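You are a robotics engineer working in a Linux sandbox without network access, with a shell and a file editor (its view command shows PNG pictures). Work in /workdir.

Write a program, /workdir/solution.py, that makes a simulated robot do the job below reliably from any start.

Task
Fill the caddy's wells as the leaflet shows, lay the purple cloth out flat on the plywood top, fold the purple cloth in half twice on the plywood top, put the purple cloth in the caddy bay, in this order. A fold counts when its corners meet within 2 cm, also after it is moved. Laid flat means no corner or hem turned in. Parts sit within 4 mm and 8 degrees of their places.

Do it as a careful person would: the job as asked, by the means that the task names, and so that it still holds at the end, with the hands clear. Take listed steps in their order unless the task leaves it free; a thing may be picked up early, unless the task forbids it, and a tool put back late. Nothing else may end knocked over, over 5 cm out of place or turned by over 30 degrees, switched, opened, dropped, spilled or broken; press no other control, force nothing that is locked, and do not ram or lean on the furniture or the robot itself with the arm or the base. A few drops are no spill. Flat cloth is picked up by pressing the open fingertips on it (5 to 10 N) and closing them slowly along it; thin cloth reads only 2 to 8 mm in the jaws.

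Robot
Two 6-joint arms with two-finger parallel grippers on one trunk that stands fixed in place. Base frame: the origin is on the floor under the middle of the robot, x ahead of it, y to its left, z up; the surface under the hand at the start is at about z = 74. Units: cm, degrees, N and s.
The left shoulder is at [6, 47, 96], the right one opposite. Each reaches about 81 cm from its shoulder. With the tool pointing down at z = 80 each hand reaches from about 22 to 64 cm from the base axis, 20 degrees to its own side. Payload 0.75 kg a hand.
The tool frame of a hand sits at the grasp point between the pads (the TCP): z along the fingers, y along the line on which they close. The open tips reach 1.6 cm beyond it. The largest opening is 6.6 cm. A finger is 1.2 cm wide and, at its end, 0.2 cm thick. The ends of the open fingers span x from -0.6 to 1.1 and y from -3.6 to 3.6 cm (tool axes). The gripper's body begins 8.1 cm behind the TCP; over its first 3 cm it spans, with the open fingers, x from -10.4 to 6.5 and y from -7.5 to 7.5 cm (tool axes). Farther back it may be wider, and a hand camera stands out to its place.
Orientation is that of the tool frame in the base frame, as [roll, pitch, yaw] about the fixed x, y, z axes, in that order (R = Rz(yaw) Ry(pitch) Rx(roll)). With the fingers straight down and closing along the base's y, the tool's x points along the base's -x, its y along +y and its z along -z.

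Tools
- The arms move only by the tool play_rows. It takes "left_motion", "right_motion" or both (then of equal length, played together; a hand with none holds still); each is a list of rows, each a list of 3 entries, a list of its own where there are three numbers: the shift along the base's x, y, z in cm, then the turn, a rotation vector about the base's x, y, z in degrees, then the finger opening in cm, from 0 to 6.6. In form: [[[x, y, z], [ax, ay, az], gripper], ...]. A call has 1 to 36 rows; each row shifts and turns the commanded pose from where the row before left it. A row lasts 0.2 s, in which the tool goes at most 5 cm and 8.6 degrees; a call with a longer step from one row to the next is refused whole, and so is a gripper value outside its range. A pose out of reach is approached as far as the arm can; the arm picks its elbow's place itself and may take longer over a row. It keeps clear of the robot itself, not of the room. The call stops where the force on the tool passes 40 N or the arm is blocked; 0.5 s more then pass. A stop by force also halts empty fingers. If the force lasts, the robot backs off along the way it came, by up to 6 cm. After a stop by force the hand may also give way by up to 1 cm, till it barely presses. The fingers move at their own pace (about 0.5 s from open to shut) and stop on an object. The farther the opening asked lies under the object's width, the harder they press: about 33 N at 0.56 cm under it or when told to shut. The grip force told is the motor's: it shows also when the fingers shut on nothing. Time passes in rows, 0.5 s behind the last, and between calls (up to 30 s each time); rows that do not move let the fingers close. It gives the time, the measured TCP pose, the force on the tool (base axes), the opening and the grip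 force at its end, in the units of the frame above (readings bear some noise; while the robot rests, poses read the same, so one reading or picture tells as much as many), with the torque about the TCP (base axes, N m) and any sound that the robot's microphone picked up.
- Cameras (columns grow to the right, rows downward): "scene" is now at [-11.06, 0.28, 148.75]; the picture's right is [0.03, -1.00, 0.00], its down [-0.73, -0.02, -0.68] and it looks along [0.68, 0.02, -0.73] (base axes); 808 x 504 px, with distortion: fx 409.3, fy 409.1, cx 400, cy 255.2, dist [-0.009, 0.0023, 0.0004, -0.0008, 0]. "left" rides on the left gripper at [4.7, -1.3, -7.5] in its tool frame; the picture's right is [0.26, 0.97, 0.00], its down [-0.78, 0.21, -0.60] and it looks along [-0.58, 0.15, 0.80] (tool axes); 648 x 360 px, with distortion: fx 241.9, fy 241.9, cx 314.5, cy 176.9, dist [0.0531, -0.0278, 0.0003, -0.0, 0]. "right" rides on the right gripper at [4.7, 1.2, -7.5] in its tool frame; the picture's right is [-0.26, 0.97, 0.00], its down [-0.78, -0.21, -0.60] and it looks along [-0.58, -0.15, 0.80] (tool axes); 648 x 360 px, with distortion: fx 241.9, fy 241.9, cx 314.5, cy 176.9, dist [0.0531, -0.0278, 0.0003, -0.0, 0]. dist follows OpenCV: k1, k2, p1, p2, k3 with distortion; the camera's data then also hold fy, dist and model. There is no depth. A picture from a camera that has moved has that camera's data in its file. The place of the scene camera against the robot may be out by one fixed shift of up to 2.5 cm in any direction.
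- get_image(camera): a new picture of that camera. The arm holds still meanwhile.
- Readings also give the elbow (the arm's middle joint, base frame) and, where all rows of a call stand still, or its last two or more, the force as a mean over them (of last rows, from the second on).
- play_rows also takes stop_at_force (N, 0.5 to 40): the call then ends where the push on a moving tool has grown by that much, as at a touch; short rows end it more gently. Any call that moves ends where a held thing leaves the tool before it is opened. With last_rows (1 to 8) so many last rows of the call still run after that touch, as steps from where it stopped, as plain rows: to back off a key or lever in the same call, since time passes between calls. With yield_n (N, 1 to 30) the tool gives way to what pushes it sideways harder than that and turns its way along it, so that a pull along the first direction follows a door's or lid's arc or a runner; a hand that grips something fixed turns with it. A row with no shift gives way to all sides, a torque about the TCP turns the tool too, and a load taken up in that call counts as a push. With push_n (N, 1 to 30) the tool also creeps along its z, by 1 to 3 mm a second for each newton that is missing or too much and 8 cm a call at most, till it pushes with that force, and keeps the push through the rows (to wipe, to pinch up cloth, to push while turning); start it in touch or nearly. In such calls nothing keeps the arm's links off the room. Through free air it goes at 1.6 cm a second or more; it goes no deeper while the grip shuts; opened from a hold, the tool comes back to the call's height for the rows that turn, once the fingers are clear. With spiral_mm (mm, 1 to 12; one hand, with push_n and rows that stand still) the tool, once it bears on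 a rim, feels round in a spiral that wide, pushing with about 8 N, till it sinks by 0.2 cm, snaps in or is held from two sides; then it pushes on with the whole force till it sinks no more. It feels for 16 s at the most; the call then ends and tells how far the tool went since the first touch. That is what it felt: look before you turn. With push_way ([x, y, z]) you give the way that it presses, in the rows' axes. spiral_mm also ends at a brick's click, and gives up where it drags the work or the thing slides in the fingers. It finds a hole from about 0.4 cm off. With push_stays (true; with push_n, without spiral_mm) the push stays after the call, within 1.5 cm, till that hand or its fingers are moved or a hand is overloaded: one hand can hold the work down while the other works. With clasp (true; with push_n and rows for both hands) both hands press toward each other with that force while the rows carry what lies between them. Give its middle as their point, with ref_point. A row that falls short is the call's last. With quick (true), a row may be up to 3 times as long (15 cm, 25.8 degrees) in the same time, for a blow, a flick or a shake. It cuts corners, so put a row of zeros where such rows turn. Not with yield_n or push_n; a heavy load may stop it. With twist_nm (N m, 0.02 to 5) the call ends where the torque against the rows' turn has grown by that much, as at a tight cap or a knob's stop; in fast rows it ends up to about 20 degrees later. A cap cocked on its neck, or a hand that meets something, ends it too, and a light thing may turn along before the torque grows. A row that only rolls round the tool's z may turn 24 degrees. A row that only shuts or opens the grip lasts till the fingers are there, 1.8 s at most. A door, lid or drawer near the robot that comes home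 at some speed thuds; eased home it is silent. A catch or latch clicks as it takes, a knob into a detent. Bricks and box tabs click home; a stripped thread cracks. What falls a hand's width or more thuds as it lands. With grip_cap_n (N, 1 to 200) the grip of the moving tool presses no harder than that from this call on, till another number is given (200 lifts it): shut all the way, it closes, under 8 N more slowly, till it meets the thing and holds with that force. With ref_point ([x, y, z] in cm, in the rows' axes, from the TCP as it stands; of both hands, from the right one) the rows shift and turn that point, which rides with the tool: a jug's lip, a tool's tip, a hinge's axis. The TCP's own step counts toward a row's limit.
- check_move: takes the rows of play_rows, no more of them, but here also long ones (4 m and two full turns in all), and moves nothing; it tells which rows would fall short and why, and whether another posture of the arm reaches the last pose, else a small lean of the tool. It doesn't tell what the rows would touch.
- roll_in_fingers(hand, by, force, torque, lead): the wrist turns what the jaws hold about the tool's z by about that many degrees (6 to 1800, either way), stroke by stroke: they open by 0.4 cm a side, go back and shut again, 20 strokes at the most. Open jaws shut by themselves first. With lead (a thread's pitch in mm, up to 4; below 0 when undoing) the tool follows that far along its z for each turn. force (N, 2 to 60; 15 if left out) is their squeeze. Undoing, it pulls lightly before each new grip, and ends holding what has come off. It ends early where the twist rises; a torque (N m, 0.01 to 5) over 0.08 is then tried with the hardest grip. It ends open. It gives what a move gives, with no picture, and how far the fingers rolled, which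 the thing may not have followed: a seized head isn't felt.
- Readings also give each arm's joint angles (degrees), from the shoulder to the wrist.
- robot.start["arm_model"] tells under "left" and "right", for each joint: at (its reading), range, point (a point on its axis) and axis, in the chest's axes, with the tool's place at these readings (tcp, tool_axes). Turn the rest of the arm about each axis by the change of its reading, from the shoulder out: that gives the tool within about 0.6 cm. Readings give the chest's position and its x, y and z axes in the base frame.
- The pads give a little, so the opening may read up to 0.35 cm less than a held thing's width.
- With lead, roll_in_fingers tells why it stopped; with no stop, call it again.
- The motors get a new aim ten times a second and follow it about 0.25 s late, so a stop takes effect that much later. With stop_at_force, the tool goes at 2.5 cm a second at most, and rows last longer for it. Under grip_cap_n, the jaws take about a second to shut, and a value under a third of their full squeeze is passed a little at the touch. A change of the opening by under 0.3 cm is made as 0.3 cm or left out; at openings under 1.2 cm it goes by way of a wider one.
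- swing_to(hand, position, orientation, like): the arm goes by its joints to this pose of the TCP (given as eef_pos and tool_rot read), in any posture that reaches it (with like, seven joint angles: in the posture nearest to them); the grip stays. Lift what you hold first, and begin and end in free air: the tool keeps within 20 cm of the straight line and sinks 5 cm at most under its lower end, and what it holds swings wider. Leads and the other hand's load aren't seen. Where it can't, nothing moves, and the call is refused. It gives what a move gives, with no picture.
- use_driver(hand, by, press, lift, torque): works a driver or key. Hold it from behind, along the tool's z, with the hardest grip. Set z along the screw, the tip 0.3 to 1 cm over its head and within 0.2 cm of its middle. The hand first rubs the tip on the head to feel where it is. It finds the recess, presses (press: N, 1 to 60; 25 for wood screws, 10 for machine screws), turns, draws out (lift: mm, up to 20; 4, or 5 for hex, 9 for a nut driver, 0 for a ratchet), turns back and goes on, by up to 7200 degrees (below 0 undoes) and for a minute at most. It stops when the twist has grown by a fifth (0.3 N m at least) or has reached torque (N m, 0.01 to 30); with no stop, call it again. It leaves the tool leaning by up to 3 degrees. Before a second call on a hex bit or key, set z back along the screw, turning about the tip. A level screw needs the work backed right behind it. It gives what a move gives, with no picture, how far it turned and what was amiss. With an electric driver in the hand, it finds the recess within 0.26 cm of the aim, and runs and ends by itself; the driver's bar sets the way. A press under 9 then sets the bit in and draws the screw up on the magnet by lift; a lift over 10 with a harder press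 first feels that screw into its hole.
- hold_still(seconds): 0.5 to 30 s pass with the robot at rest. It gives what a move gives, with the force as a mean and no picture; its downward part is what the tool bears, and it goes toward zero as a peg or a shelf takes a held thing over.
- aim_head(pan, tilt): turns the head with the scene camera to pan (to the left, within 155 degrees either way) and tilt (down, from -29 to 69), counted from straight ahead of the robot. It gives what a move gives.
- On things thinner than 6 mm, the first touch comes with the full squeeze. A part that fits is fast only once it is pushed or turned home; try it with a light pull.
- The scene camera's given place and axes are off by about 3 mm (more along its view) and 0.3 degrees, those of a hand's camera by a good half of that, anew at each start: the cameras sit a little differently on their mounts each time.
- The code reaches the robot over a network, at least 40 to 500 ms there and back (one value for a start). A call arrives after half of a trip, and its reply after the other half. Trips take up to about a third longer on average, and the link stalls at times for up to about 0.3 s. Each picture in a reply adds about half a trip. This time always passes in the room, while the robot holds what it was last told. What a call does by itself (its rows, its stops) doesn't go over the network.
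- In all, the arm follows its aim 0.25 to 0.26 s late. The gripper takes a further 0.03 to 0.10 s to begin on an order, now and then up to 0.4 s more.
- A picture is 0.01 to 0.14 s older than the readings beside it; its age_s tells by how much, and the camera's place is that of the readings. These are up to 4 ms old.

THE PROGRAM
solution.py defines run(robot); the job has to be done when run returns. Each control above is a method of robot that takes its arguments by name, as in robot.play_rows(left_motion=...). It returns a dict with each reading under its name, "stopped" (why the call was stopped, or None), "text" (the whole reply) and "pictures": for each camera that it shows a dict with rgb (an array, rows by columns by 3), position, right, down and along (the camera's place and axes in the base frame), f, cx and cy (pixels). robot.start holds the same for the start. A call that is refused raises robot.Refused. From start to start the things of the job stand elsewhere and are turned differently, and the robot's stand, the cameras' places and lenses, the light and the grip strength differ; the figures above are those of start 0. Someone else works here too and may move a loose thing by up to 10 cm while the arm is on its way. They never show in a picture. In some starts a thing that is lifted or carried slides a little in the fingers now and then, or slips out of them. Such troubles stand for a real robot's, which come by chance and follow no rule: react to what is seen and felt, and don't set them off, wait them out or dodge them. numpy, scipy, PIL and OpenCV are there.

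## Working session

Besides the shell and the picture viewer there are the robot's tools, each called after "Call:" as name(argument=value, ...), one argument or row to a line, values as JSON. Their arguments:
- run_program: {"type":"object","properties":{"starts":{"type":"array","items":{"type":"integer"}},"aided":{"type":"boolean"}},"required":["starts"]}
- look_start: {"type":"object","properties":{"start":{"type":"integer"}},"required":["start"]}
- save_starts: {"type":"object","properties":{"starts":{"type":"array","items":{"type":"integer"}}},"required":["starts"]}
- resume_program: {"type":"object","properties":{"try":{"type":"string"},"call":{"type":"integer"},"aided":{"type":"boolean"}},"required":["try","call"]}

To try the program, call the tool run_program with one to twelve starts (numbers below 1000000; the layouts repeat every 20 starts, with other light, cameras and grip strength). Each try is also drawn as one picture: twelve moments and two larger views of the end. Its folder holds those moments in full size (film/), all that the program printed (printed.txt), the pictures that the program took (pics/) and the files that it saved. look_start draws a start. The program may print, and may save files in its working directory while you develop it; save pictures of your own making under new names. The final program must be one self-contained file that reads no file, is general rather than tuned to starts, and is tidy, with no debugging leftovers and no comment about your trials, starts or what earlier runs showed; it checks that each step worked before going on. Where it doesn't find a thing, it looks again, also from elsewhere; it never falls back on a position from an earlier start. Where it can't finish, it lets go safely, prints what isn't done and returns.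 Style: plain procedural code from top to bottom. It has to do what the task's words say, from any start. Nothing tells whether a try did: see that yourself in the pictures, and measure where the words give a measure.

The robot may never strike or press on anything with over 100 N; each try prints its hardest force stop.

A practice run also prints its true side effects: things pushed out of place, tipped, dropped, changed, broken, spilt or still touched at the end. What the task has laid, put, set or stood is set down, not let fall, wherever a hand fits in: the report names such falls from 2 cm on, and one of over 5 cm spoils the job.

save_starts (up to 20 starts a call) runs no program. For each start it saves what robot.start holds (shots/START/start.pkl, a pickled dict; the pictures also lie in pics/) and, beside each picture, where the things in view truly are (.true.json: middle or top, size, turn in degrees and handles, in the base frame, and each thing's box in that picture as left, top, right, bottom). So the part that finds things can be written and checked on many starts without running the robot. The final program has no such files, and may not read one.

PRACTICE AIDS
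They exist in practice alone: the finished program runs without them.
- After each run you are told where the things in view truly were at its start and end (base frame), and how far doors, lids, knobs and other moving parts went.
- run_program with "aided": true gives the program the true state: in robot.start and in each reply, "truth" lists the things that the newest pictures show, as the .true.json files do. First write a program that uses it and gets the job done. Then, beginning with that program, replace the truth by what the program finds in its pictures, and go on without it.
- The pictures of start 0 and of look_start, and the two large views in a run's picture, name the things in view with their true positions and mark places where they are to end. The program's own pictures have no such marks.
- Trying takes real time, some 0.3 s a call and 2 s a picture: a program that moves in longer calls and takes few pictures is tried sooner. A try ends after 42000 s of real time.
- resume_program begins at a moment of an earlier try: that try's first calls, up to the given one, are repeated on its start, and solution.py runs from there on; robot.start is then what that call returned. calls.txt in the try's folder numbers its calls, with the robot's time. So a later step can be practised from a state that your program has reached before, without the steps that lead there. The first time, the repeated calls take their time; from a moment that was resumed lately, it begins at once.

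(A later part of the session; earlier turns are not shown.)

```bash
cd /workdir; cat src/base.py src/camera.py
```

```text
import math

import cv2
import numpy as np
from scipy import ndimage
from scipy.optimize import least_squares
from scipy.spatial.transform import Rotation

# ---------------------------------------------------------------- geometry

TOOL_DOWN = np.diag([-1.0, 1.0, -1.0])
MIRROR = np.diag([1.0, -1.0, 1.0])
UP = np.array([0.0, 0.0, 1.0])


def rot_x(deg):
    c, s = math.cos(math.radians(deg)), math.sin(math.radians(deg))
    return np.array([[1, 0, 0], [0, c, -s], [0, s, c]])


def rot_y(deg):
    c, s = math.cos(math.radians(deg)), math.sin(math.radians(deg))
    return np.array([[c, 0, s], [0, 1, 0], [-s, 0, c]])


def rot_z(deg):
    c, s = math.cos(math.radians(deg)), math.sin(math.radians(deg))
    return np.array([[c, -s, 0], [s, c, 0], [0, 0, 1]])


def rot_vec(deg):
    """Rotation matrix of a rotation vector given in degrees."""
    return cv2.Rodrigues(np.radians(np.asarray(deg, float)))[0]


def vec_rot(matrix):
    """Rotation vector, in degrees, of a rotation matrix."""
    return Rotation.from_matrix(matrix).as_rotvec(degrees=True)


def tool_rot(azimuth, tilt=0.0):
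    """Tool orientation: fingers down, leaning by tilt toward azimuth, closing across it."""
    return rot_z(azimuth) @ rot_y(-tilt) @ TOOL_DOWN


def wrap(deg, period=360.0):
    return (deg + period / 2) % period - period / 2


def heading(vector):
    return math.degrees(math.atan2(vector[1], vector[0]))


def direction(deg):
    return np.array([math.cos(math.radians(deg)), math.sin(math.radians(deg))])


def unit(vector):
    vector = np.asarray(vector, float)
    return vector / max(np.linalg.norm(vector), 1e-9)


def at_height(xy, z):
    return np.array([xy[0], xy[1], z], float)


def turned(points, deg):
    return np.asarray(points, float) @ rot_z(deg)[:2, :2].T


def box_corners(middle, yaw, size):
    return middle + turned(np.array([[1, 1], [-1, 1], [-1, -1], [1, -1]]) * np.asarray(size) / 2, yaw)


def lattice(*ranges):
    """All combinations of the given coordinates, one point to a row."""
    return np.stack(np.meshgrid(*ranges, indexing="ij"), -1).reshape(-1, len(ranges)).astype(float)


def box_distance(points, low, high):
    """Signed distance from points to the box between two corners."""
    gaps = np.maximum(np.subtract(low, points), np.subtract(points, high))
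    return np.linalg.norm(np.maximum(gaps, 0), axis=-1) + np.minimum(gaps.max(-1), 0)


# -------------------------------------------------------------- kinematics

SHOULDER = {"left": np.array([6.0, 47.0, 96.0]), "right": np.array([6.0, -47.0, 96.0])}
UPPER_ARM, FOREARM, HAND_LENGTH, ELBOW_OFFSET = 30.594, 30.0, 20.0, 11.31
JOINT_LOW = np.array([-100.0, -70.0, 33.0, -115.0, 14.0, -168.0])
JOINT_HIGH = np.array([100.0, 66.0, 165.0, 115.0, 120.0, 168.0])
TOOL_IN_WRIST = np.array([[0.0, 0.0, 1.0], [0.0, 1.0, 0.0], [-1.0, 0.0, 0.0]])


def arm_points(hand, q):
    """Elbow, wrist, TCP and tool orientation for the six joint angles."""
    waist = rot_z(q[0])
    elbow = waist @ rot_y(q[1] + ELBOW_OFFSET)[:, 2] * UPPER_ARM
    forearm = waist @ rot_y(q[1] + q[2] - 90)
    wrist = elbow + forearm[:, 0] * FOREARM
    rot = forearm @ rot_x(q[3]) @ rot_y(q[4]) @ rot_x(q[5]) @ TOOL_IN_WRIST
    points = np.array([elbow, wrist, wrist + rot[:, 2] * HAND_LENGTH])
    if hand == "left":
        points, rot = points @ MIRROR, MIRROR @ rot @ MIRROR
    return points + SHOULDER[hand], rot


def forward(hand, q):
    points, rot = arm_points(hand, q)
    return points[2], rot


def inverse(hand, pos, rot):
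    """Joint angles of the elbow-up, wrist-bent-down posture; out of reach, the arm comes out straight."""
    wrist = pos - rot[:, 2] * HAND_LENGTH - SHOULDER[hand]
    if hand == "left":
        wrist, rot = MIRROR @ wrist, MIRROR @ rot @ MIRROR
    reach = math.sqrt(wrist @ wrist)
    waist = heading(wrist)
    rise = math.degrees(math.asin(wrist[2] / reach))
    reach = min(max(reach, 2.0), UPPER_ARM + FOREARM - 1e-6)
    at_shoulder = math.degrees(math.acos((UPPER_ARM ** 2 + reach ** 2 - FOREARM ** 2) / (2 * UPPER_ARM * reach)))
    at_wrist = math.degrees(math.acos((FOREARM ** 2 + reach ** 2 - UPPER_ARM ** 2) / (2 * FOREARM * reach)))
    shoulder = 90 - rise - at_shoulder - ELBOW_OFFSET
    dip = at_wrist - rise
    m = (rot_z(waist) @ rot_y(dip)).T @ rot @ TOOL_IN_WRIST.T
    return np.array([waist, shoulder, dip + 90 - shoulder,
                     math.degrees(math.atan2(m[1, 0], -m[2, 0])),
                     math.degrees(math.acos(min(1.0, max(-1.0, m[0, 0])))),
                     math.degrees(math.atan2(m[0, 1], m[0, 2]))])


def reading(reply, hand):
    """TCP position and orientation as the motors read them."""
    rot = Rotation.from_euler("xyz", reply[hand + "_tool_rot"], degrees=True).as_matrix()
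    return np.array(reply[hand + "_eef_pos"], float), rot


def joint_margin(q):
    """Degrees left to the nearest bound of the joints' comfortable range."""
    return float(min(np.min(q - JOINT_LOW), np.min(JOINT_HIGH - q)))


# An arm's errors: six joint zeros, shift and lean of its foot, three link lengths, shift and turn of its camera.
ERROR_SPREAD = np.array([0.9, 0.5, 0.5, 2.5, 2.5, 2.5, 1.5, 1.5, 0.5, 0.35, 0.35,
                         0.15, 0.15, 0.12, 0.1, 0.1, 0.1, 0.15, 0.15, 0.15])


def true_pose(hand, errors, q):
    """Where the tool truly is when the motors read the joint angles q."""
    (elbow, wrist, tcp), rot = arm_points(hand, q + errors[:6])
    foot = SHOULDER[hand]
    tcp = tcp + errors[11] * (elbow - foot) / UPPER_ARM + errors[12] * (wrist - elbow) / FOREARM + errors[13] * rot[:, 2]
    lean = rot_x(errors[9]) @ rot_y(errors[10])
    return foot + lean @ (tcp - foot) + errors[6:9], lean @ rot


def joints_for(hand, errors, pos, rot):
    """The joint readings at which the tool truly has this pose."""
    lean = rot_x(errors[9]) @ rot_y(errors[10])
    rot = lean.T @ rot
    pos = SHOULDER[hand] + lean.T @ (pos - errors[6:9] - SHOULDER[hand]) - errors[13] * rot[:, 2]
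    (elbow, wrist, _), _ = arm_points(hand, inverse(hand, pos, rot))
    pos = pos - errors[11] * (elbow - SHOULDER[hand]) / UPPER_ARM - errors[12] * (wrist - elbow) / FOREARM
    return inverse(hand, pos, rot) - errors[:6]


def true_camera(hand, errors, q, mount):
    """True place and axes of the hand's camera."""
    pos, rot = true_pose(hand, errors, q)
    return pos + rot @ (mount[0] + errors[14:17]), mount[1] @ (rot @ rot_vec(errors[17:20])).T


def fit_errors(hand, errors, mount, sightings):
    """The arm's errors that best explain where its camera was found to be."""
    def misses(values):
        parts = [values / ERROR_SPREAD]
        for q, pos, axes, weight in sightings:
            cam_pos, cam_axes = true_camera(hand, values, q, mount)
            turn = np.degrees(cv2.Rodrigues(cam_axes.T @ axes)[0].ravel())
            parts.append(weight @ np.r_[cam_pos - pos, turn])
        return np.concatenate(parts)

    for _ in range(3):
        now = misses(errors)
        slopes = np.stack([(misses(errors + 1e-4 * e) - now) / 1e-4 for e in np.eye(len(errors))], 1)
        errors = errors - np.linalg.lstsq(slopes, now, rcond=None)[0]
    return errors, np.linalg.norm(misses(errors)[len(errors):].reshape(-1, 6), axis=1)


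# ----------------------------------------------------------------- cameras

def camera_of(picture):
    """The picture with its camera's place and axes as arrays."""
    axes = np.array([picture["right"], picture["down"], picture["along"]], float)
    u, _, vt = np.linalg.svd(axes)
    return {"rgb": picture["rgb"], "pos": np.array(picture["position"], float), "axes": u @ vt,
            "f": np.array([picture["f"], picture.get("fy", picture["f"])], float),
            "centre": np.array([picture["cx"], picture["cy"]], float),
            "dist": np.array(picture.get("dist", np.zeros(5)), float)}


def distort(cam, x, y):
    k1, k2, p1, p2, k3 = cam["dist"]
    r2 = np.minimum(x * x + y * y, 2.6)
    gain = 1 + r2 * (k1 + r2 * (k2 + r2 * k3))
    return (x * gain + 2 * p1 * x * y + p2 * (r2 + 2 * x * x),
            y * gain + p1 * (r2 + 2 * y * y) + 2 * p2 * x * y)


def project(cam, points):
    local = (np.asarray(points, float) - cam["pos"]) @ cam["axes"].T
    depth = np.maximum(local[..., 2], 0.3)
    return np.stack(distort(cam, local[..., 0] / depth, local[..., 1] / depth), -1) * cam["f"] + cam["centre"]


def rays(cam, pixels):
    seen = (np.asarray(pixels, float) - cam["centre"]) / cam["f"]
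    x, y = seen[..., 0], seen[..., 1]
    for _ in range(8):
        dx, dy = distort(cam, x, y)
        x, y = x + seen[..., 0] - dx, y + seen[..., 1] - dy
    return np.stack([x, y, np.ones_like(x)], -1) @ cam["axes"]


def on_plane(cam, pixels, z):
    """Where the pixels' rays meet the level plane at height z."""
    way = rays(cam, pixels)
    return cam["pos"] + way * ((z - cam["pos"][2]) / np.minimum(way[..., 2], -1e-3))[..., None]


def sample(image, pixels):
    pixels = np.asarray(pixels, np.float32)
    flat = pixels.reshape(-1, 2)
    padded = np.zeros((-(-len(flat) // 1024) * 1024, 2), np.float32)
    padded[:len(flat)] = flat
    values = cv2.remap(image, padded.reshape(-1, 1024, 2), None, cv2.INTER_LINEAR, borderMode=cv2.BORDER_REPLICATE)
    return values.reshape((-1,) + image.shape[2:])[:len(flat)].reshape(pixels.shape[:-1] + image.shape[2:])


def in_picture(cam, pixels, margin=2):
    rows, cols = cam["rgb"].shape[:2]
    u, v = pixels[..., 0], pixels[..., 1]
    return (u >= margin) & (u <= cols - 1 - margin) & (v >= margin) & (v <= rows - 1 - margin)


def moved(cam, change):
    """The camera shifted (cm) and turned about its own place (degrees)."""
    return dict(cam, pos=cam["pos"] + change[:3], axes=cam["axes"] @ rot_vec(change[3:]).T)


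FINGER_SHAPES = ([(0.0, -0.2, 1.75), (1.3, -0.2, 1.75), (0.0, 0.3, 1.75), (1.3, 0.3, 1.75), (2.5, 0.2, -4.0),
                  (2.5, 2.2, -4.0), (-0.5, -0.1, -4.0), (-0.5, 2.2, -4.0)],
                 [(2.5, 0.2, -3.9), (2.5, 2.6, -3.9), (-0.5, -0.1, -3.9), (-0.5, 2.6, -3.9), (3.1, 0.2, -4.9),
                  (3.1, 2.8, -4.9), (2.9, 0.2, -6.3), (2.9, 2.8, -6.3), (-1.5, -0.1, -7.5), (-1.5, 2.8, -7.5)])


def blot(mask, cam, corners, grow=0):
    """Mark in mask what the convex body with these corners covers."""
    corners = np.asarray(corners, float)
    depth = (corners - cam["pos"]) @ cam["axes"][2]
    if depth.max() < 0.3:
        return
    hull = cv2.convexHull(np.clip(project(cam, corners), -3000, 3000).round().astype(np.int32))
    cv2.fillConvexPoly(mask, hull, 1)
    if grow:
        cv2.polylines(mask, [hull], True, 1, 2 * grow)


def finger_mask(cam, pos, rot, opening):
    mask = np.zeros(cam["rgb"].shape[:2], np.uint8)
    for side in (-1, 1):
        for shape in FINGER_SHAPES:
            corners = (np.array(shape) + [0, opening / 2, 0]) * [1, side, 1]
            blot(mask, cam, pos + corners @ rot.T, 3)
    return mask


def visible(cam, pixels):
    """Which pixels lie in the picture and are not hidden."""
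    seen = in_picture(cam, pixels, 3)
    if "hidden" in cam:
        u, v = np.where(seen[..., None], pixels, 0).round().astype(int).T
        seen &= cam["hidden"][v, u].T == 0
    return seen


def edge_pixels(cam, edges):
    """Pixels of model edge points, and their normals in the picture."""
    pixels = project(cam, edges[:, :3])
    along = project(cam, edges[:, :3] + 0.02 * edges[:, 3:6]) - pixels
    normal = np.stack([along[:, 1], -along[:, 0]], 1) / np.maximum(np.linalg.norm(along, axis=1), 1e-9)[:, None]
    outward = project(cam, edges[:, :3] + 0.02 * edges[:, 6:9]) - pixels
    return pixels, normal * np.sign(np.sum(normal * outward, 1))[:, None]


def profiles(image, pixels, normals, reach):
    """The image's values across each edge point, in half-pixel steps, averaged a little along the edge."""
    steps = np.arange(-reach - 1, reach + 1.01, 0.5)
    line = pixels[:, None] + normals[:, None] * steps[:, None]
    side = normals[:, None, ::-1] * [1, -1]
    return steps[2:-2], sum(sample(image, line + k * side) for k in (-1, 0, 1)) / 3


def best_peak(steps, strength):
    """Place and height of the strongest inner peak of each row, nearer peaks preferred."""
    inner = strength[:, 1:-1]
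    peaks = np.where((inner >= strength[:, :-2]) & (inner >= strength[:, 2:]), inner, 0)
    best = np.argmax(peaks * (1 - 0.5 * (steps[1:-1] / steps[-1]) ** 2), 1)
    rows = np.arange(len(best))
    before, top, after = strength[rows, best], strength[rows, best + 1], strength[rows, best + 2]
    fine = np.clip(0.5 * (after - before) / np.maximum(2 * top - before - after, 1e-6), -0.5, 0.5)
    return steps[best + 1] + 0.5 * fine, peaks[rows, best]


def solve_edges(pixels_of, values, goal, normals, weights, information, middle, scale):
    """Robust Gauss-Newton: bring the model's pixels onto the found edges, under a Gaussian prior."""
    for _ in range(3):
        now = pixels_of(values)
        miss = np.sum((goal - now) * normals, 1)
        slopes = np.stack([np.sum((pixels_of(values + 1e-3 * e) - now) * normals, 1) / 1e-3
                           for e in np.eye(len(values))], 1)
        trust = weights / (1 + (miss / scale) ** 2) ** 2
        gained = slopes.T @ (slopes * trust[:, None])
        values = values + np.linalg.solve(gained + information,
                                          slopes.T @ (trust * miss) + information @ (middle - values))
    return values, gained, miss
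```

```bash
cd /workdir; cat src/motion.py src/room.py src/clothsee.py src/dev.py
```

```text
# ------------------------------------------------------------------ moving

HANDS = ("left", "right")
PARK = {"left": np.array([28.0, 58.0, 106.0]), "right": np.array([28.0, -62.0, 106.0])}
FULL_OPEN, LONGEST_REACH = 6.6, 59.6
TIP = np.array([0.65, 0.0, 1.55])


def take_readings(job, reply):
    for hand in HANDS:
        pos, rot = reading(reply, hand)
        job[hand].update(read=(pos, rot), q=inverse(hand, pos, rot), opening=reply[hand + "_opening"],
                         force=np.array(reply[hand + "_contact_force"], float))
    job["time"] = reply["t"]


def new_job(robot):
    job = {"robot": robot, "table": 74.0, "light": {}, "loose": {}, "seated": set(), "leaflet": None}
    for hand in HANDS:
        pos, rot = reading(robot.start, hand)
        cam = camera_of(robot.start["pictures"][hand])
        job[hand] = {"grip": FULL_OPEN, "errors": np.zeros(len(ERROR_SPREAD)), "sightings": [],
                     "mount": (rot.T @ (cam["pos"] - pos), cam["axes"] @ rot)}
    take_readings(job, robot.start)
    for hand in HANDS:
        forget_command(job, hand)
    return job


def tool_pose(job, hand):
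    return true_pose(hand, job[hand]["errors"], job[hand]["q"])


def aimed_pose(job, hand):
    return true_pose(hand, job[hand]["errors"], inverse(hand, *job[hand]["aim"]))


def joints_at(job, hand, pos, rot):
    return joints_for(hand, job[hand]["errors"], np.asarray(pos, float), rot)


def joint_lead(q, slack):
    """How far beyond q the joints must be told to go, against their load and their friction; slack is the way each last turned."""
    dip, roll, bend = np.radians([q[1] + q[2] - 90, q[3], q[4]])
    on_elbow = 1.2 * np.cos(dip) + 0.23 * (np.cos(dip) * np.cos(bend) - np.sin(dip) * np.sin(bend) * np.cos(roll))
    on_shoulder = 0.68 * math.sin(math.radians(q[1] + ELBOW_OFFSET)) + on_elbow / 3
    return slack * [0.12, 0.12 + 0.72 * abs(on_shoulder), 0.32, 0.1, 0.15, 0.15] - [0, 1.3 * on_shoulder, 0.39 * on_elbow, 0, 0, 0]


def forget_command(job, hand):
    """Take the arm to be told to stay where it is, as it is after a stop."""
    arm, slack = job[hand], np.array([0.0, 1, 1, 0, 0, 0])
    arm.update(aim=arm["read"], slack=slack, lead=joint_lead(arm["q"], slack))


def led_rows(arm, hand, rows, moving):
    """The rows to send so that the arm follows the given ones, each with the arm's state after it.

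    A move gets one more row in front, which takes up the joints' friction."""
    aims = [arm["aim"]]
    for shift, turn, _ in rows:
        aims.append((aims[-1][0] + shift, rot_vec(turn) @ aims[-1][1]))
    joints = np.array([inverse(hand, *aim) for aim in aims])
    steps = [(k + 1, joints[k + 1] - joints[k], row[2]) for k, row in enumerate(rows)]
    slack, lead = arm["slack"], arm["lead"]
    command = forward(hand, joints[0] + lead)
    sent = []
    for k, turning, grip in [(0, *steps[0][1:])] * moving + steps:
        slack = np.clip(slack + turning / 0.05, -1, 1)
        lacking = (joint_lead(joints[k], slack) - lead) * moving
        for share in (1.0, 0.6, 0.3, 0.0):
            pos, rot = forward(hand, joints[k] + lead + share * lacking)
            shift, turn = pos - command[0], vec_rot(rot @ command[1].T)
            excess = max(np.linalg.norm(shift) / 4.97, np.linalg.norm(turn) / 8.55, 1.0)
            if excess == 1.0:
                break
        lead, command = lead + share * lacking, (pos, rot)
        sent.append(([(shift / excess).round(4).tolist(), (turn / excess).round(4).tolist(), float(grip)],
                     {"aim": aims[k], "slack": slack, "lead": lead, "grip": grip}))
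    return sent


def play_together(job, motions, **options):
    """Play rows on one or both hands and keep track of where they are aimed. Gives why it stopped early, or None."""
    moving = any(np.any(shift) or np.any(turn) for rows in motions.values() for shift, turn, _ in rows)
    sent = {hand: led_rows(job[hand], hand, rows, moving) for hand, rows in motions.items()}
    for first in range(0, len(next(iter(sent.values()))), 36):
        chunks = {hand: steps[first:first + 36] for hand, steps in sent.items()}
        reply = job["robot"].play_rows(**options, **{hand + "_motion": [row for row, _ in steps] for hand, steps in chunks.items()})
        take_readings(job, reply)
        job["text"] = reply["text"]  # DEV
        stopped = reply["stopped"] or ("out of reach" if "out of reach" in reply["text"] else None)
        for hand, steps in chunks.items():
            arm = job[hand]
            arm.update(steps[-1][1])
            if "push_n" in options:
                arm["aim"] = (at_height(arm["aim"][0], arm["read"][0][2]), arm["aim"][1])
            if stopped or np.linalg.norm(arm["aim"][0] - arm["read"][0]) > 6.0:
                if not stopped: note("ASTRAY", hand, arm["aim"][0], arm["read"][0])  # DEV
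                forget_command(job, hand)
        if stopped:
            note("STOPPED", list(motions), stopped[:90], [(tool_pose(job, h)[0].round(1), job[h]["force"]) for h in motions])
            return stopped
    return None


def play(job, hand, rows, **options):
    return play_together(job, {hand: rows}, **options)


def still_rows(grip, count):
    return [(np.zeros(3), np.zeros(3), grip)] * count


def leg_poses(hand, start_q, goal_q, count):
    """Poses along a straight line of the TCP, the tool turning as the joints would, kept within the arm's reach."""
    start, goal = forward(hand, start_q)[0], forward(hand, goal_q)[0]
    poses = []
    for share in np.arange(1, count + 1) / count:
        rot = forward(hand, start_q + (goal_q - start_q) * share)[1]
        pos = start + (goal - start) * share
        wrist = pos - rot[:, 2] * HAND_LENGTH - SHOULDER[hand]
        poses.append((pos - unit(wrist) * max(0.0, np.linalg.norm(wrist) - LONGEST_REACH), rot))
    return poses


def leg_rows(hand, aim, goal_q, count, grip):
    poses = [aim] + leg_poses(hand, inverse(hand, *aim), goal_q, count)
    return [(b[0] - a[0], vec_rot(b[1] @ a[1].T), grip) for a, b in zip(poses, poses[1:])], poses[-1]


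def move_together(job, paths, grips=None, step=4.0, turn=7.5, rest=0, **options):
    """Take one or both tools through lists of true poses, leg by leg, with at most step cm and turn degrees a row."""
    grips = {hand: job[hand]["grip"] for hand in paths} | (grips or {})
    aims = {hand: job[hand]["aim"] for hand in paths}
    motions = {hand: [] for hand in paths}
    for goals in zip(*paths.values()):
        joints = {hand: joints_at(job, hand, *goal) for hand, goal in zip(paths, goals)}
        count = 1
        while True:
            legs = {hand: leg_rows(hand, aims[hand], joints[hand], count, grips[hand]) for hand in paths}
            excess = max(max(np.linalg.norm(shift) / step, np.linalg.norm(swing) / turn)
                         for rows, _ in legs.values() for shift, swing, _ in rows)
            if excess <= 1.0 or count > 200:
                break
            count = max(count + 1, int(count * excess))
        for hand, (rows, aim) in legs.items():
            motions[hand] += rows
            aims[hand] = aim
    return play_together(job, {hand: rows + still_rows(grips[hand], rest) for hand, rows in motions.items()}, **options)


def move(job, hand, poses, grip=None, **options):
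    return move_together(job, {hand: poses}, None if grip is None else {hand: grip}, **options)


def set_grip(job, hand, grip, rows=2, **options):
    return play(job, hand, still_rows(grip, rows), **options)


def resync(job, hands, gain=1.0):
    """Count further moves from where the resting hands have got to, which takes out their lag."""
    for hand in hands:
        (pos, rot), (read_pos, read_rot) = job[hand]["aim"], job[hand]["read"]
        job[hand]["aim"] = (pos + gain * (read_pos - pos), rot_vec(gain * vec_rot(read_rot @ rot.T)) @ rot)


def arrive(job, poses, tolerance, tries=3, **options):
    """Bring the hands to these poses, correcting until they are within tolerance of them in the level."""
    for _ in range(tries):
        stopped = move_together(job, {hand: [pose] for hand, pose in poses.items()}, rest=2, **options)
        miss = max(np.linalg.norm((tool_pose(job, hand)[0] - pose[0])[:2]) for hand, pose in poses.items())
        note("arrive", [(tool_pose(job, hand)[0] - pose[0]).round(2).tolist() for hand, pose in poses.items()])
        resync(job, poses, 0.8)
        if miss < tolerance or stopped:
            break
    return miss


def raised(pose, height):
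    return pose[0] + height * UP, pose[1]


def backed(pose, distance):
    return pose[0] - distance * pose[1][:, 2], pose[1]


def run_up(job, hand, pose, onward):
    """A pose short of this one, from which every joint arrives turning the way that it will go on."""
    q = joints_at(job, hand, *pose)
    way = joints_at(job, hand, *onward) - q
    return true_pose(hand, job[hand]["errors"], q - np.where(way > -0.05, 1, -1) * np.maximum(np.abs(way), 0.4))


def withdraw(job, hand, poses, step=2.5):
    """Take the hand out into free air, and make sure that it has got there."""
    move(job, hand, poses, step=step, rest=2)
    short = np.linalg.norm(aimed_pose(job, hand)[0] - tool_pose(job, hand)[0])
    note("withdrawn", tool_pose(job, hand)[0] - aimed_pose(job, hand)[0])
    resync(job, [hand])
    if short > 0.6:
        move(job, hand, poses[-1:], rest=1)


def joint_path(job, hand, start, goal):
    """Poses from start to goal along which every joint turns evenly."""
    first, last = joints_at(job, hand, *start), joints_at(job, hand, *goal)
    probes = [forward(hand, first + (last - first) * share) for share in np.linspace(0, 1, 9)]
    count = max(max(np.linalg.norm(b[0] - a[0]) / 4.2, np.linalg.norm(vec_rot(b[1] @ a[1].T)) / 7.6)
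                for a, b in zip(probes, probes[1:])) * 8
    shares = np.linspace(0, 1, int(count) + 2)[1:]
    return [true_pose(hand, job[hand]["errors"], first + (last - first) * share) for share in shares]


def path_clearance(job, poses, points, without=None):
    placed = np.array([pos + points @ rot.T for pos, rot in poses])
    return np.minimum(clearance(job, placed, without), ground_clearance(job, placed)).min(1)


def path_margin(job, poses, points, without):
    """By how much a path keeps its distance from things: 2 cm, or less near its ends if they lie nearer."""
    poses = poses[:1] + [pose for a, b in zip(poses, poses[1:]) for pose in (((a[0] + b[0]) / 2, a[1]), b)]
    room = path_clearance(job, poses, points, without)
    places = np.array([pos for pos, _ in poses])
    wanted = [room[end] + 0.15 * np.linalg.norm(places - places[end], axis=1) for end in (0, -1)]
    return np.min(room + 0.15 - np.minimum(np.minimum(*wanted), 2.0))


def cross_to(job, hand, goal, grip=None, load=None, rest=0):
    """Take the hand to goal through free air, round or over what is in the way; load is a held part and its pose."""
    points = hand_points(job[hand]["opening"] if load else FULL_OPEN)
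    if load:
        points = np.vstack([points] + [load[1] + piece_corners(piece) @ load[2].T for piece in PARTS[load[0]]])
    start = aimed_pose(job, hand)
    halfway = true_pose(hand, job[hand]["errors"], (joints_at(job, hand, *start) + joints_at(job, hand, *goal)) / 2)
    best = (-np.inf,)
    for back, up, ends in ((0, 0, 0), (0, 2, 0), (0, 3, 2), (5, 3, 0), (4, 8, 4), (10, 4, 0), (10, 10, 7), (16, 8, 3)):
        middle = (np.maximum(halfway[0] + [-back, 0, up], [24, -np.inf, 0]), halfway[1])
        stops = [start] + [raised(start, ends)] * (ends > 0) + [middle] * (up > 0) + [raised(goal, ends)] * (ends > 0) + [goal]
        poses = [pose for a, b in zip(stops, stops[1:]) for pose in joint_path(job, hand, a, b)]
        margin = path_margin(job, [start] + poses, points, load and load[0]) - 0.01 * (back + up + ends)
        best = max(best, (margin, poses), key=lambda choice: choice[0])
        if margin > -0.05:
            break
    if up: note("cross", hand, back, up, best[0])  # DEV
    return move(job, hand, best[1], grip, step=4.8, turn=8.3, rest=rest)


def park(job, hand):
    pose = aimed_pose(job, hand)
    if pose[0][2] < job["table"] + 12:
        move(job, hand, [backed(pose, 3), raised(backed(pose, 6), job["table"] + 8 - pose[0][2])])
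    cross_to(job, hand, (PARK[hand], tool_rot(0)))


def hand_look(job, hand):
    """A new picture from the hand's camera, placed by what is known of the arm's errors."""
    arm = job[hand]
    cam = camera_of(job["robot"].get_image(camera=hand)["pictures"][hand])
    rot = cam["axes"].T @ arm["mount"][1]
    pos = cam["pos"] - rot @ arm["mount"][0]
    arm.update(read=(pos, rot), q=inverse(hand, pos, rot))
    cam.update(hidden=finger_mask(cam, pos, rot, arm["opening"]), q=arm["q"], hand=hand, light=job["light"].get(hand))
    return placed_camera(job, cam)


def placed_camera(job, cam):
    arm = job[cam["hand"]]
    pos, axes = true_camera(cam["hand"], arm["errors"], cam["q"], arm["mount"])
    return dict(cam, pos=pos, axes=axes)


def scene_look(job):
    cam = camera_of(job["robot"].get_image(camera="scene")["pictures"]["scene"])
    return dict(moved(cam, job["scene_error"]), light=job["light"].get("scene"))


def viewing_pose(job, hand, target, distance, rot):
    """The tool pose at which the hand's camera sees target clear of the fingers."""
    eye = job[hand]["mount"][0]
    return np.asarray(target, float) - rot @ (unit([-0.3, -0.08 * eye[1], 0.95]) * distance + eye), rot


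# ------------------------------------------- the top and what stands on it

LEAFLET_HEIGHT, LEAFLET_LEAN = 26.0, 23.0
PLATFORM = ((-40.0, -80.0, 0.0), (20.0, 80.0, 83.0))


def beside_caddy(job):
    """Points of the top that lie to both sides of the caddy."""
    local = lattice(np.arange(-8, 17), np.r_[-28:-12, 13:29], [0])
    return job["caddy"]["pos"] + local @ rot_z(job["caddy"]["yaw"]).T


def largest_patch(mask):
    count, labels, stats, _ = cv2.connectedComponentsWithStats(mask.astype(np.uint8))
    return labels == 1 + np.argmax(stats[1:, cv2.CC_STAT_AREA]) if count > 1 else labels > 0


def caddy_mask(job, cam):
    mask = np.zeros(cam["rgb"].shape[:2], np.uint8)
    corners = lattice([-1, 1], [-1, 1], [0, 1]) * [*CADDY_HALF, CADDY_HEIGHT]
    blot(mask, cam, job["caddy"]["pos"] + corners @ rot_z(job["caddy"]["yaw"]).T, 2)
    return mask > 0


def find_top(job, cam):
    """The corners of the visible top, anticlockwise, and the two ends of the leaflet's foot."""
    cell, first = 0.5, np.array([10.0, -90.0])
    classes = colour_classes(cam)
    classes[caddy_mask(job, cam)] = UNSEEN
    pixels = top_view(cam, classes, (first[0], 120), (first[1], 100), job["table"], cell)[2]
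    classes = cv2.remap(classes, pixels, None, cv2.INTER_NEAREST, borderValue=UNSEEN)
    wood = cv2.morphologyEx((classes == WOOD).astype(np.uint8), cv2.MORPH_OPEN, np.ones((9, 9)))
    count, labels, stats, _ = cv2.connectedComponentsWithStats(wood)
    areas = stats[:, cv2.CC_STAT_AREA] * (np.arange(count) > 0)
    if areas.max() * cell ** 2 < 1000:
        return False
    hull = cv2.approxPolyDP(cv2.convexHull(np.argwhere((areas > 0.15 * areas.max())[labels]).astype(np.int32)), 2.0, True)[:, 0]
    job["top"] = first + cell * hull
    covered = cv2.fillConvexPoly(np.zeros_like(wood), hull[:, ::-1], 1) & (1 - wood) & ~np.isin(classes, (UNSEEN, PURPLE))
    sheet = largest_patch(cv2.morphologyEx(covered, cv2.MORPH_OPEN, np.ones((5, 23))))
    columns = np.flatnonzero(sheet.any(0))
    rows = np.argmax(sheet[:, columns], 0)
    clear = (classes[rows - 2, columns] == WOOD) & np.isin(classes[rows + 2, columns], (GREY, PALE))
    job["leaflet"] = None
    if sheet.sum() * cell ** 2 > 200 and clear.sum() > 12:
        far = int(np.percentile(np.argwhere(sheet)[:, 0], 85))
        sides = [at_height(first + cell * np.array([far, column]), job["table"]) for column in np.flatnonzero(sheet[far])[[0, -1]]]
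        job["leaflet"] = leaflet_foot(cam, first + cell * np.c_[rows, columns][clear], sides)
    return True


def leaflet_foot(cam, points, sides):
    """The ends of the leaflet's foot, from points on it and from where its two sides cover the top."""
    agreeing = [np.abs(turned(points - point, -yaw)[:, 0]) < 0.6 for point in points[::2] for yaw in range(-40, 41, 2)]
    points = points[max(agreeing, key=np.sum)]
    middle = at_height(points.mean(0), sides[0][2])
    along = unit([np.polyfit(points[:, 1], points[:, 0], 1)[0], 1, 0])
    normal = np.cross(along, UP) - UP * math.tan(math.radians(LEAFLET_LEAN))
    hits = [cam["pos"] + (side - cam["pos"]) * (normal @ (middle - cam["pos"])) / (normal @ (side - cam["pos"])) for side in sides]
    return np.array([middle + along * (along @ (hit - middle)) for hit in hits])[:, :2]


def inside_top(job, points):
    """How far inside the top's edges the points lie."""
    sides = np.roll(job["top"], -1, 0) - job["top"]
    inward = turned(sides / np.linalg.norm(sides, axis=1, keepdims=True), 90)
    return np.min(points[..., :2] @ inward.T - np.sum(inward * job["top"], 1), axis=-1)


def leaflet_distance(job, points):
    """Distance to the leaflet, which leans back from its foot."""
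    if job["leaflet"] is None:
        return np.full(points.shape[:-1], np.inf)
    right, left = job["leaflet"]
    local = (points - at_height(right, job["table"])) @ rot_z(heading(left - right) - 90)
    local[..., 0] -= np.clip(local[..., 2], 0, LEAFLET_HEIGHT) * math.tan(math.radians(LEAFLET_LEAN))
    return box_distance(local, (0, -0.5, -5), (22, np.linalg.norm(left - right) + 0.5, LEAFLET_HEIGHT))


def caddy_local(job, points):
    return (points - job["caddy"]["pos"]) @ rot_z(job["caddy"]["yaw"])


def bay_distance(local):
    return box_distance(local, (WALL - CADDY_HALF[0], WALL - CADDY_HALF[1], BAY_FLOOR), (BAY_END, CADDY_HALF[1] - WALL, 50))


def caddy_distance(job, points):
    local = caddy_local(job, points)
    return np.maximum(box_distance(local, (-CADDY_HALF[0], -CADDY_HALF[1], -5), (*CADDY_HALF, CADDY_HEIGHT)),
                      -bay_distance(local))


def well_pose(job, name):
    return caddy_point(job["caddy"], *WELLS[name][0], BAY_FLOOR), rot_z(job["caddy"]["yaw"])


def part_poses(job, without=None):
    """Where each part that is known stands or lies."""
    poses = job["loose"] | {name: well_pose(job, name) for name in job["seated"]}
    return {name: pose for name, pose in poses.items() if name != without}


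def part_distance(name, pos, rot, points):
    local = (points - pos) @ rot
    return np.min([piece_distance(piece, local) for piece in PARTS[name]], 0)


def clearance(job, points, without=None):
    """The distance from each point to the nearest thing, the top and the caddy left out."""
    points = np.asarray(points, np.float32)
    least = np.minimum(leaflet_distance(job, points) - 0.7, box_distance(points, *PLATFORM) - 0.5)
    for name, (pos, rot) in part_poses(job, without).items():
        middle = pos + rot[:, 2] * PARTS[name][-1][2] / 2
        near = np.sum((points - middle.astype(np.float32)) ** 2, -1) < 10.0 ** 2
        least[near] = np.minimum(least[near], part_distance(name, pos, rot, points[near]))
    return np.minimum(least, 4.0)


def ground_clearance(job, points):
    return np.minimum(points[..., 2] - job["table"], caddy_distance(job, points))


# A finger at several depths along the tool's z: the span of its x, and its thickness.
FINGER_SECTIONS = [(1.6, 0.1, 1.1, 0.25), (0.6, -0.3, 1.3, 0.55), (-0.5, -0.6, 1.5, 0.9), (-1.7, -0.6, 1.8, 1.3),
                   (-3.0, -0.6, 2.1, 1.75), (-4.5, -0.6, 2.7, 2.3), (-6.3, -1.2, 2.9, 2.7)]
BODY_POINTS = np.vstack([
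    lattice([-3, 0, 3], np.linspace(-7.5, 7.5, 9), [-8.1]), lattice([-3, 3], [-7.5, -4, 4, 7.5], [-11]),
    lattice([-3.5, 3.5], [-3.5, 0, 3.5], [-15, -20]),
    *[lattice([x], [-2.6, 0, 2.6], [z]) for x, z in ((3.7, -7.6), (5.6, -6.4), (6.6, -8.3), (6.0, -10.5))],
    *[lattice([x], [-2.8, 0, 2.8], [z]) for x, z in ((-5.5, -9), (-8, -8.5), (-10.4, -9.3), (-13, -11), (-16, -12.5), (-16, -15))]])


def hand_points(opening):
    """Points on the hand's surface, in the tool's axes."""
    finger = np.vstack([lattice(np.linspace(low, high, 3), [opening / 2, opening / 2 + thickness], [z])
                        for z, low, high, thickness in FINGER_SECTIONS])
    return np.vstack([finger, finger * [1, -1, 1], BODY_POINTS])


# -------------------------------------------------------- seeing the cloth

CLOTH_SIDE = 30.0


def neutral_of(cam):
    """The camera's colour cast, read from the grey things in the picture."""
    values = tints(cam, 0)[::3, ::3].reshape(-1, 2)
    neutral = np.zeros(2)
    for width in (0.2, 0.12, 0.08):
        near = values[np.linalg.norm(values - neutral, axis=1) < width]
        if len(near) > 100:
            neutral = np.median(near, 0)
    return neutral.astype(np.float32)


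def purple_mask(cam):
    """The pixels of the largest purple thing in the picture."""
    red, blue = np.moveaxis(tints(cam, neutral_of(cam)), 2, 0)
    loose = cv2.morphologyEx(((blue > 0.08) & (red > 0.03)).astype(np.uint8), cv2.MORPH_OPEN, np.ones((2, 2), np.uint8))
    loose = np.roll(loose, (-1, -1), (0, 1)) | loose
    loose &= ((blue > 0.08) & (red > 0.03))
    count, labels = cv2.connectedComponents(cv2.morphologyEx(loose, cv2.MORPH_CLOSE, np.ones((3, 3), np.uint8)))
    sure = np.bincount(labels[(blue > 0.3) & (red > 0.14) & (red < blue + 0.15)], minlength=count)
    sure[0] = 0
    return ndimage.binary_fill_holes((sure > max(40, 0.15 * sure.max()))[labels]).astype(np.uint8)


def outline_of(cam, z):
    """The cloth's outline on the level plane z: points 0.25 cm apart, anticlockwise; None if it isn't in view."""
    smooth = cv2.GaussianBlur(cv2.resize(purple_mask(cam) * 255, None, fx=3, fy=3, interpolation=cv2.INTER_LINEAR), (0, 0), 1.2)
    contours, _ = cv2.findContours((smooth > 110).astype(np.uint8), cv2.RETR_EXTERNAL, cv2.CHAIN_APPROX_NONE)
    if not contours:
        return None
    points = on_plane(cam, (max(contours, key=cv2.contourArea)[:, 0] - 1) / 3, z)[:, :2]
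    if cv2.contourArea(points.astype(np.float32), True) < 0:
        points = points[::-1]
    points = ndimage.gaussian_filter1d(points, 1.5, axis=0, mode="wrap")
    along = np.r_[0, np.cumsum(np.linalg.norm(np.roll(points, -1, 0) - points, axis=1))]
    steps = np.arange(0, along[-1], 0.25)
    return np.stack([np.interp(steps, along[:-1], points[:, k], period=along[-1]) for k in (0, 1)], 1)


def area_of(outline):
    return cv2.contourArea(outline.astype(np.float32))


def middle_of(outline):
    moments = cv2.moments(outline.astype(np.float32))
    return np.array([moments["m10"], moments["m01"]]) / max(moments["m00"], 1e-6)


def tips_of(outline, arm=3.5, bluntest=142):
    """The outline's outward corners: place, opening angle and the direction into the cloth."""
    span = int(arm / 0.25)
    ahead, behind = np.roll(outline, -span, 0) - outline, np.roll(outline, span, 0) - outline
    angle = np.degrees(np.arctan2(ahead[:, 0] * behind[:, 1] - ahead[:, 1] * behind[:, 0], np.sum(ahead * behind, 1))) % 360
    found = np.flatnonzero((angle == ndimage.minimum_filter1d(angle, span + 1, mode="wrap")) & (angle < bluntest))
    return [{"xy": outline[k], "angle": float(angle[k]), "inward": heading(ahead[k]) + angle[k] / 2, "index": int(k)}
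            for k in found]


def fit_square(outline):
    """Where the cloth would lie with its flaps opened: middle, yaw, and the length of outline that runs on its hems."""
    tangent = np.roll(outline, -4, 0) - np.roll(outline, 4, 0)
    tangent /= np.maximum(np.linalg.norm(tangent, axis=1, keepdims=True), 1e-6)
    half = CLOTH_SIDE / 2
    best = (-np.inf,)
    for yaw in np.arange(-45, 45, 1.0):
        points, along = turned(outline, -yaw), np.abs(turned(tangent, -yaw))
        score, middle = 0.0, []
        for axis in (0, 1):
            low, high = points[:, axis].min(), points[:, axis].max()
            shifts = np.r_[low + half + np.arange(0, 1.6, 0.25), high - half - np.arange(0, 1.6, 0.25), (low + high) / 2]
            beyond = np.abs(points[:, axis] - shifts[:, None]) - half
            merit = 0.25 * np.sum(np.exp(-(beyond / 0.7) ** 2) * (along[:, axis] < 0.3) - np.clip(beyond - 0.8, 0, 3), 1)
            score += merit.max()
            middle.append(shifts[np.argmax(merit)])
        best = max(best, (score, yaw, *middle))
    return turned(best[2:], best[1]), best[1], best[0]


def gaps_of(outline, middle, yaw):
    """The parts of the square that the cloth doesn't cover, deepest first: depth, the deepest point and the fold's middle."""
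    cell = 0.2
    count = int(CLOTH_SIDE / cell)
    covered = np.zeros((count, count), np.uint8)
    cv2.fillPoly(covered, [(turned(outline - middle, -yaw)[:, ::-1] / cell + count / 2 - 0.5).round().astype(np.int32)], 1)
    depth = cv2.distanceTransform(1 - covered, cv2.DIST_L2, 5) * cell
    labels, found = ndimage.label(depth > 0.9)
    gaps = []
    for label in range(1, found + 1):
        cells = np.argwhere(labels == label)
        depths = depth[labels == label]
        points = middle + turned((cells + 0.5 - count / 2) * cell, yaw)
        gaps.append({"depth": float(depths.max()), "far": points[np.argmax(depths)], "area": len(cells) * cell ** 2,
                     "middle": np.average(points, 0, depths)})
    return sorted(gaps, key=lambda gap: -gap["depth"])


# DEV-ONLY
import pickle as _pickle, time as _time
_REC = []
_T0 = _time.time()
_LOG = [None]
DEV_LIMIT = 380


def note(*a):
    if _LOG[0] is None:
        _LOG[0] = open('log.txt', 'a')
    t = _REC[-1]['t'] if _REC else 0
    print('[%d %.0f %.0f]' % (len([r for r in _REC if r['name'] != 'start']), t, _time.time() - _T0),
          *[np.round(x, 2).tolist() if isinstance(x, (np.ndarray, float, np.floating)) else x for x in a], file=_LOG[0], flush=True)


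class _Spy:
    def __init__(self, robot):
        self._r = robot
        self.start = robot.start
        self.Refused = robot.Refused
        self.truth = {}
        self._f = open('rec.pkl', 'wb')
        self._keep('start', {}, robot.start)

    def _keep(self, name, k, r):
        d = {a: b for a, b in r.items() if a != 'pictures'}
        d['pictures'] = {c: {a: b for a, b in p.items() if a != 'rgb'} for c, p in (r.get('pictures') or {}).items()}
        rec = dict(name=name, args=k, reply=d, t=r.get('t', _REC[-1]['t'] if _REC else 0), real=_time.time() - _T0)
        for t in r.get('truth') or []:
            self.truth[t['name']] = t
        _REC.append(rec)
        _pickle.dump(rec, self._f)
        self._f.flush()

    def __getattr__(self, name):
        fn = getattr(self._r, name)

        def call(**k):
            r = fn(**k)
            self._keep(name, k, r)
            return r
        return call


_NAMES = {'tin': 'wax tin', 'blue': 'pocket lube can', 'green': 'tyre sealant bottle', 'red': 'chrome polish bottle', 'teal': 'visor spray bottle', 'orange': 'touch-up paint bottle', 'white': 'spare bulb case'}


def _shift(job):
    if 'shift' not in job:
        T = job['robot'].truth
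        if 'care kit caddy' not in T: return np.zeros(3)
        job['shift'] = job['caddy']['pos'] - at_height(T['care kit caddy']['centre'], 74)
    return job['shift']


def part_error(job, name, pos, rot):
    t = job['robot'].truth.get(_NAMES[name])
    if not t: return None
    return (pos + rot[:, 2] * PARTS[name][-1][2] / 2 - _shift(job) - t['centre']).round(2).tolist(), t['tilt'], round(wrap(heading(rot[:, 0]) - t['yaw'] - 90, part_symmetry(name) or 1e-3))


def well_error(job, name):
    T = job['robot'].truth
    if _NAMES[name] not in T or 'care kit caddy' not in T: return None
    t, c = T[_NAMES[name]], T['care kit caddy']
    local = rot_z(-c['yaw'] - 90) @ (np.array(t['centre']) - c['centre']) - [*WELLS[name][0], PARTS[name][-1][2] / 2 - 1.1]
    return local.round(2).tolist(), t['tilt'], round(wrap(t['yaw'] - c['yaw'], part_symmetry(name) or 1e-3)), 'caddy', c['centre'][:2], c['yaw']
```

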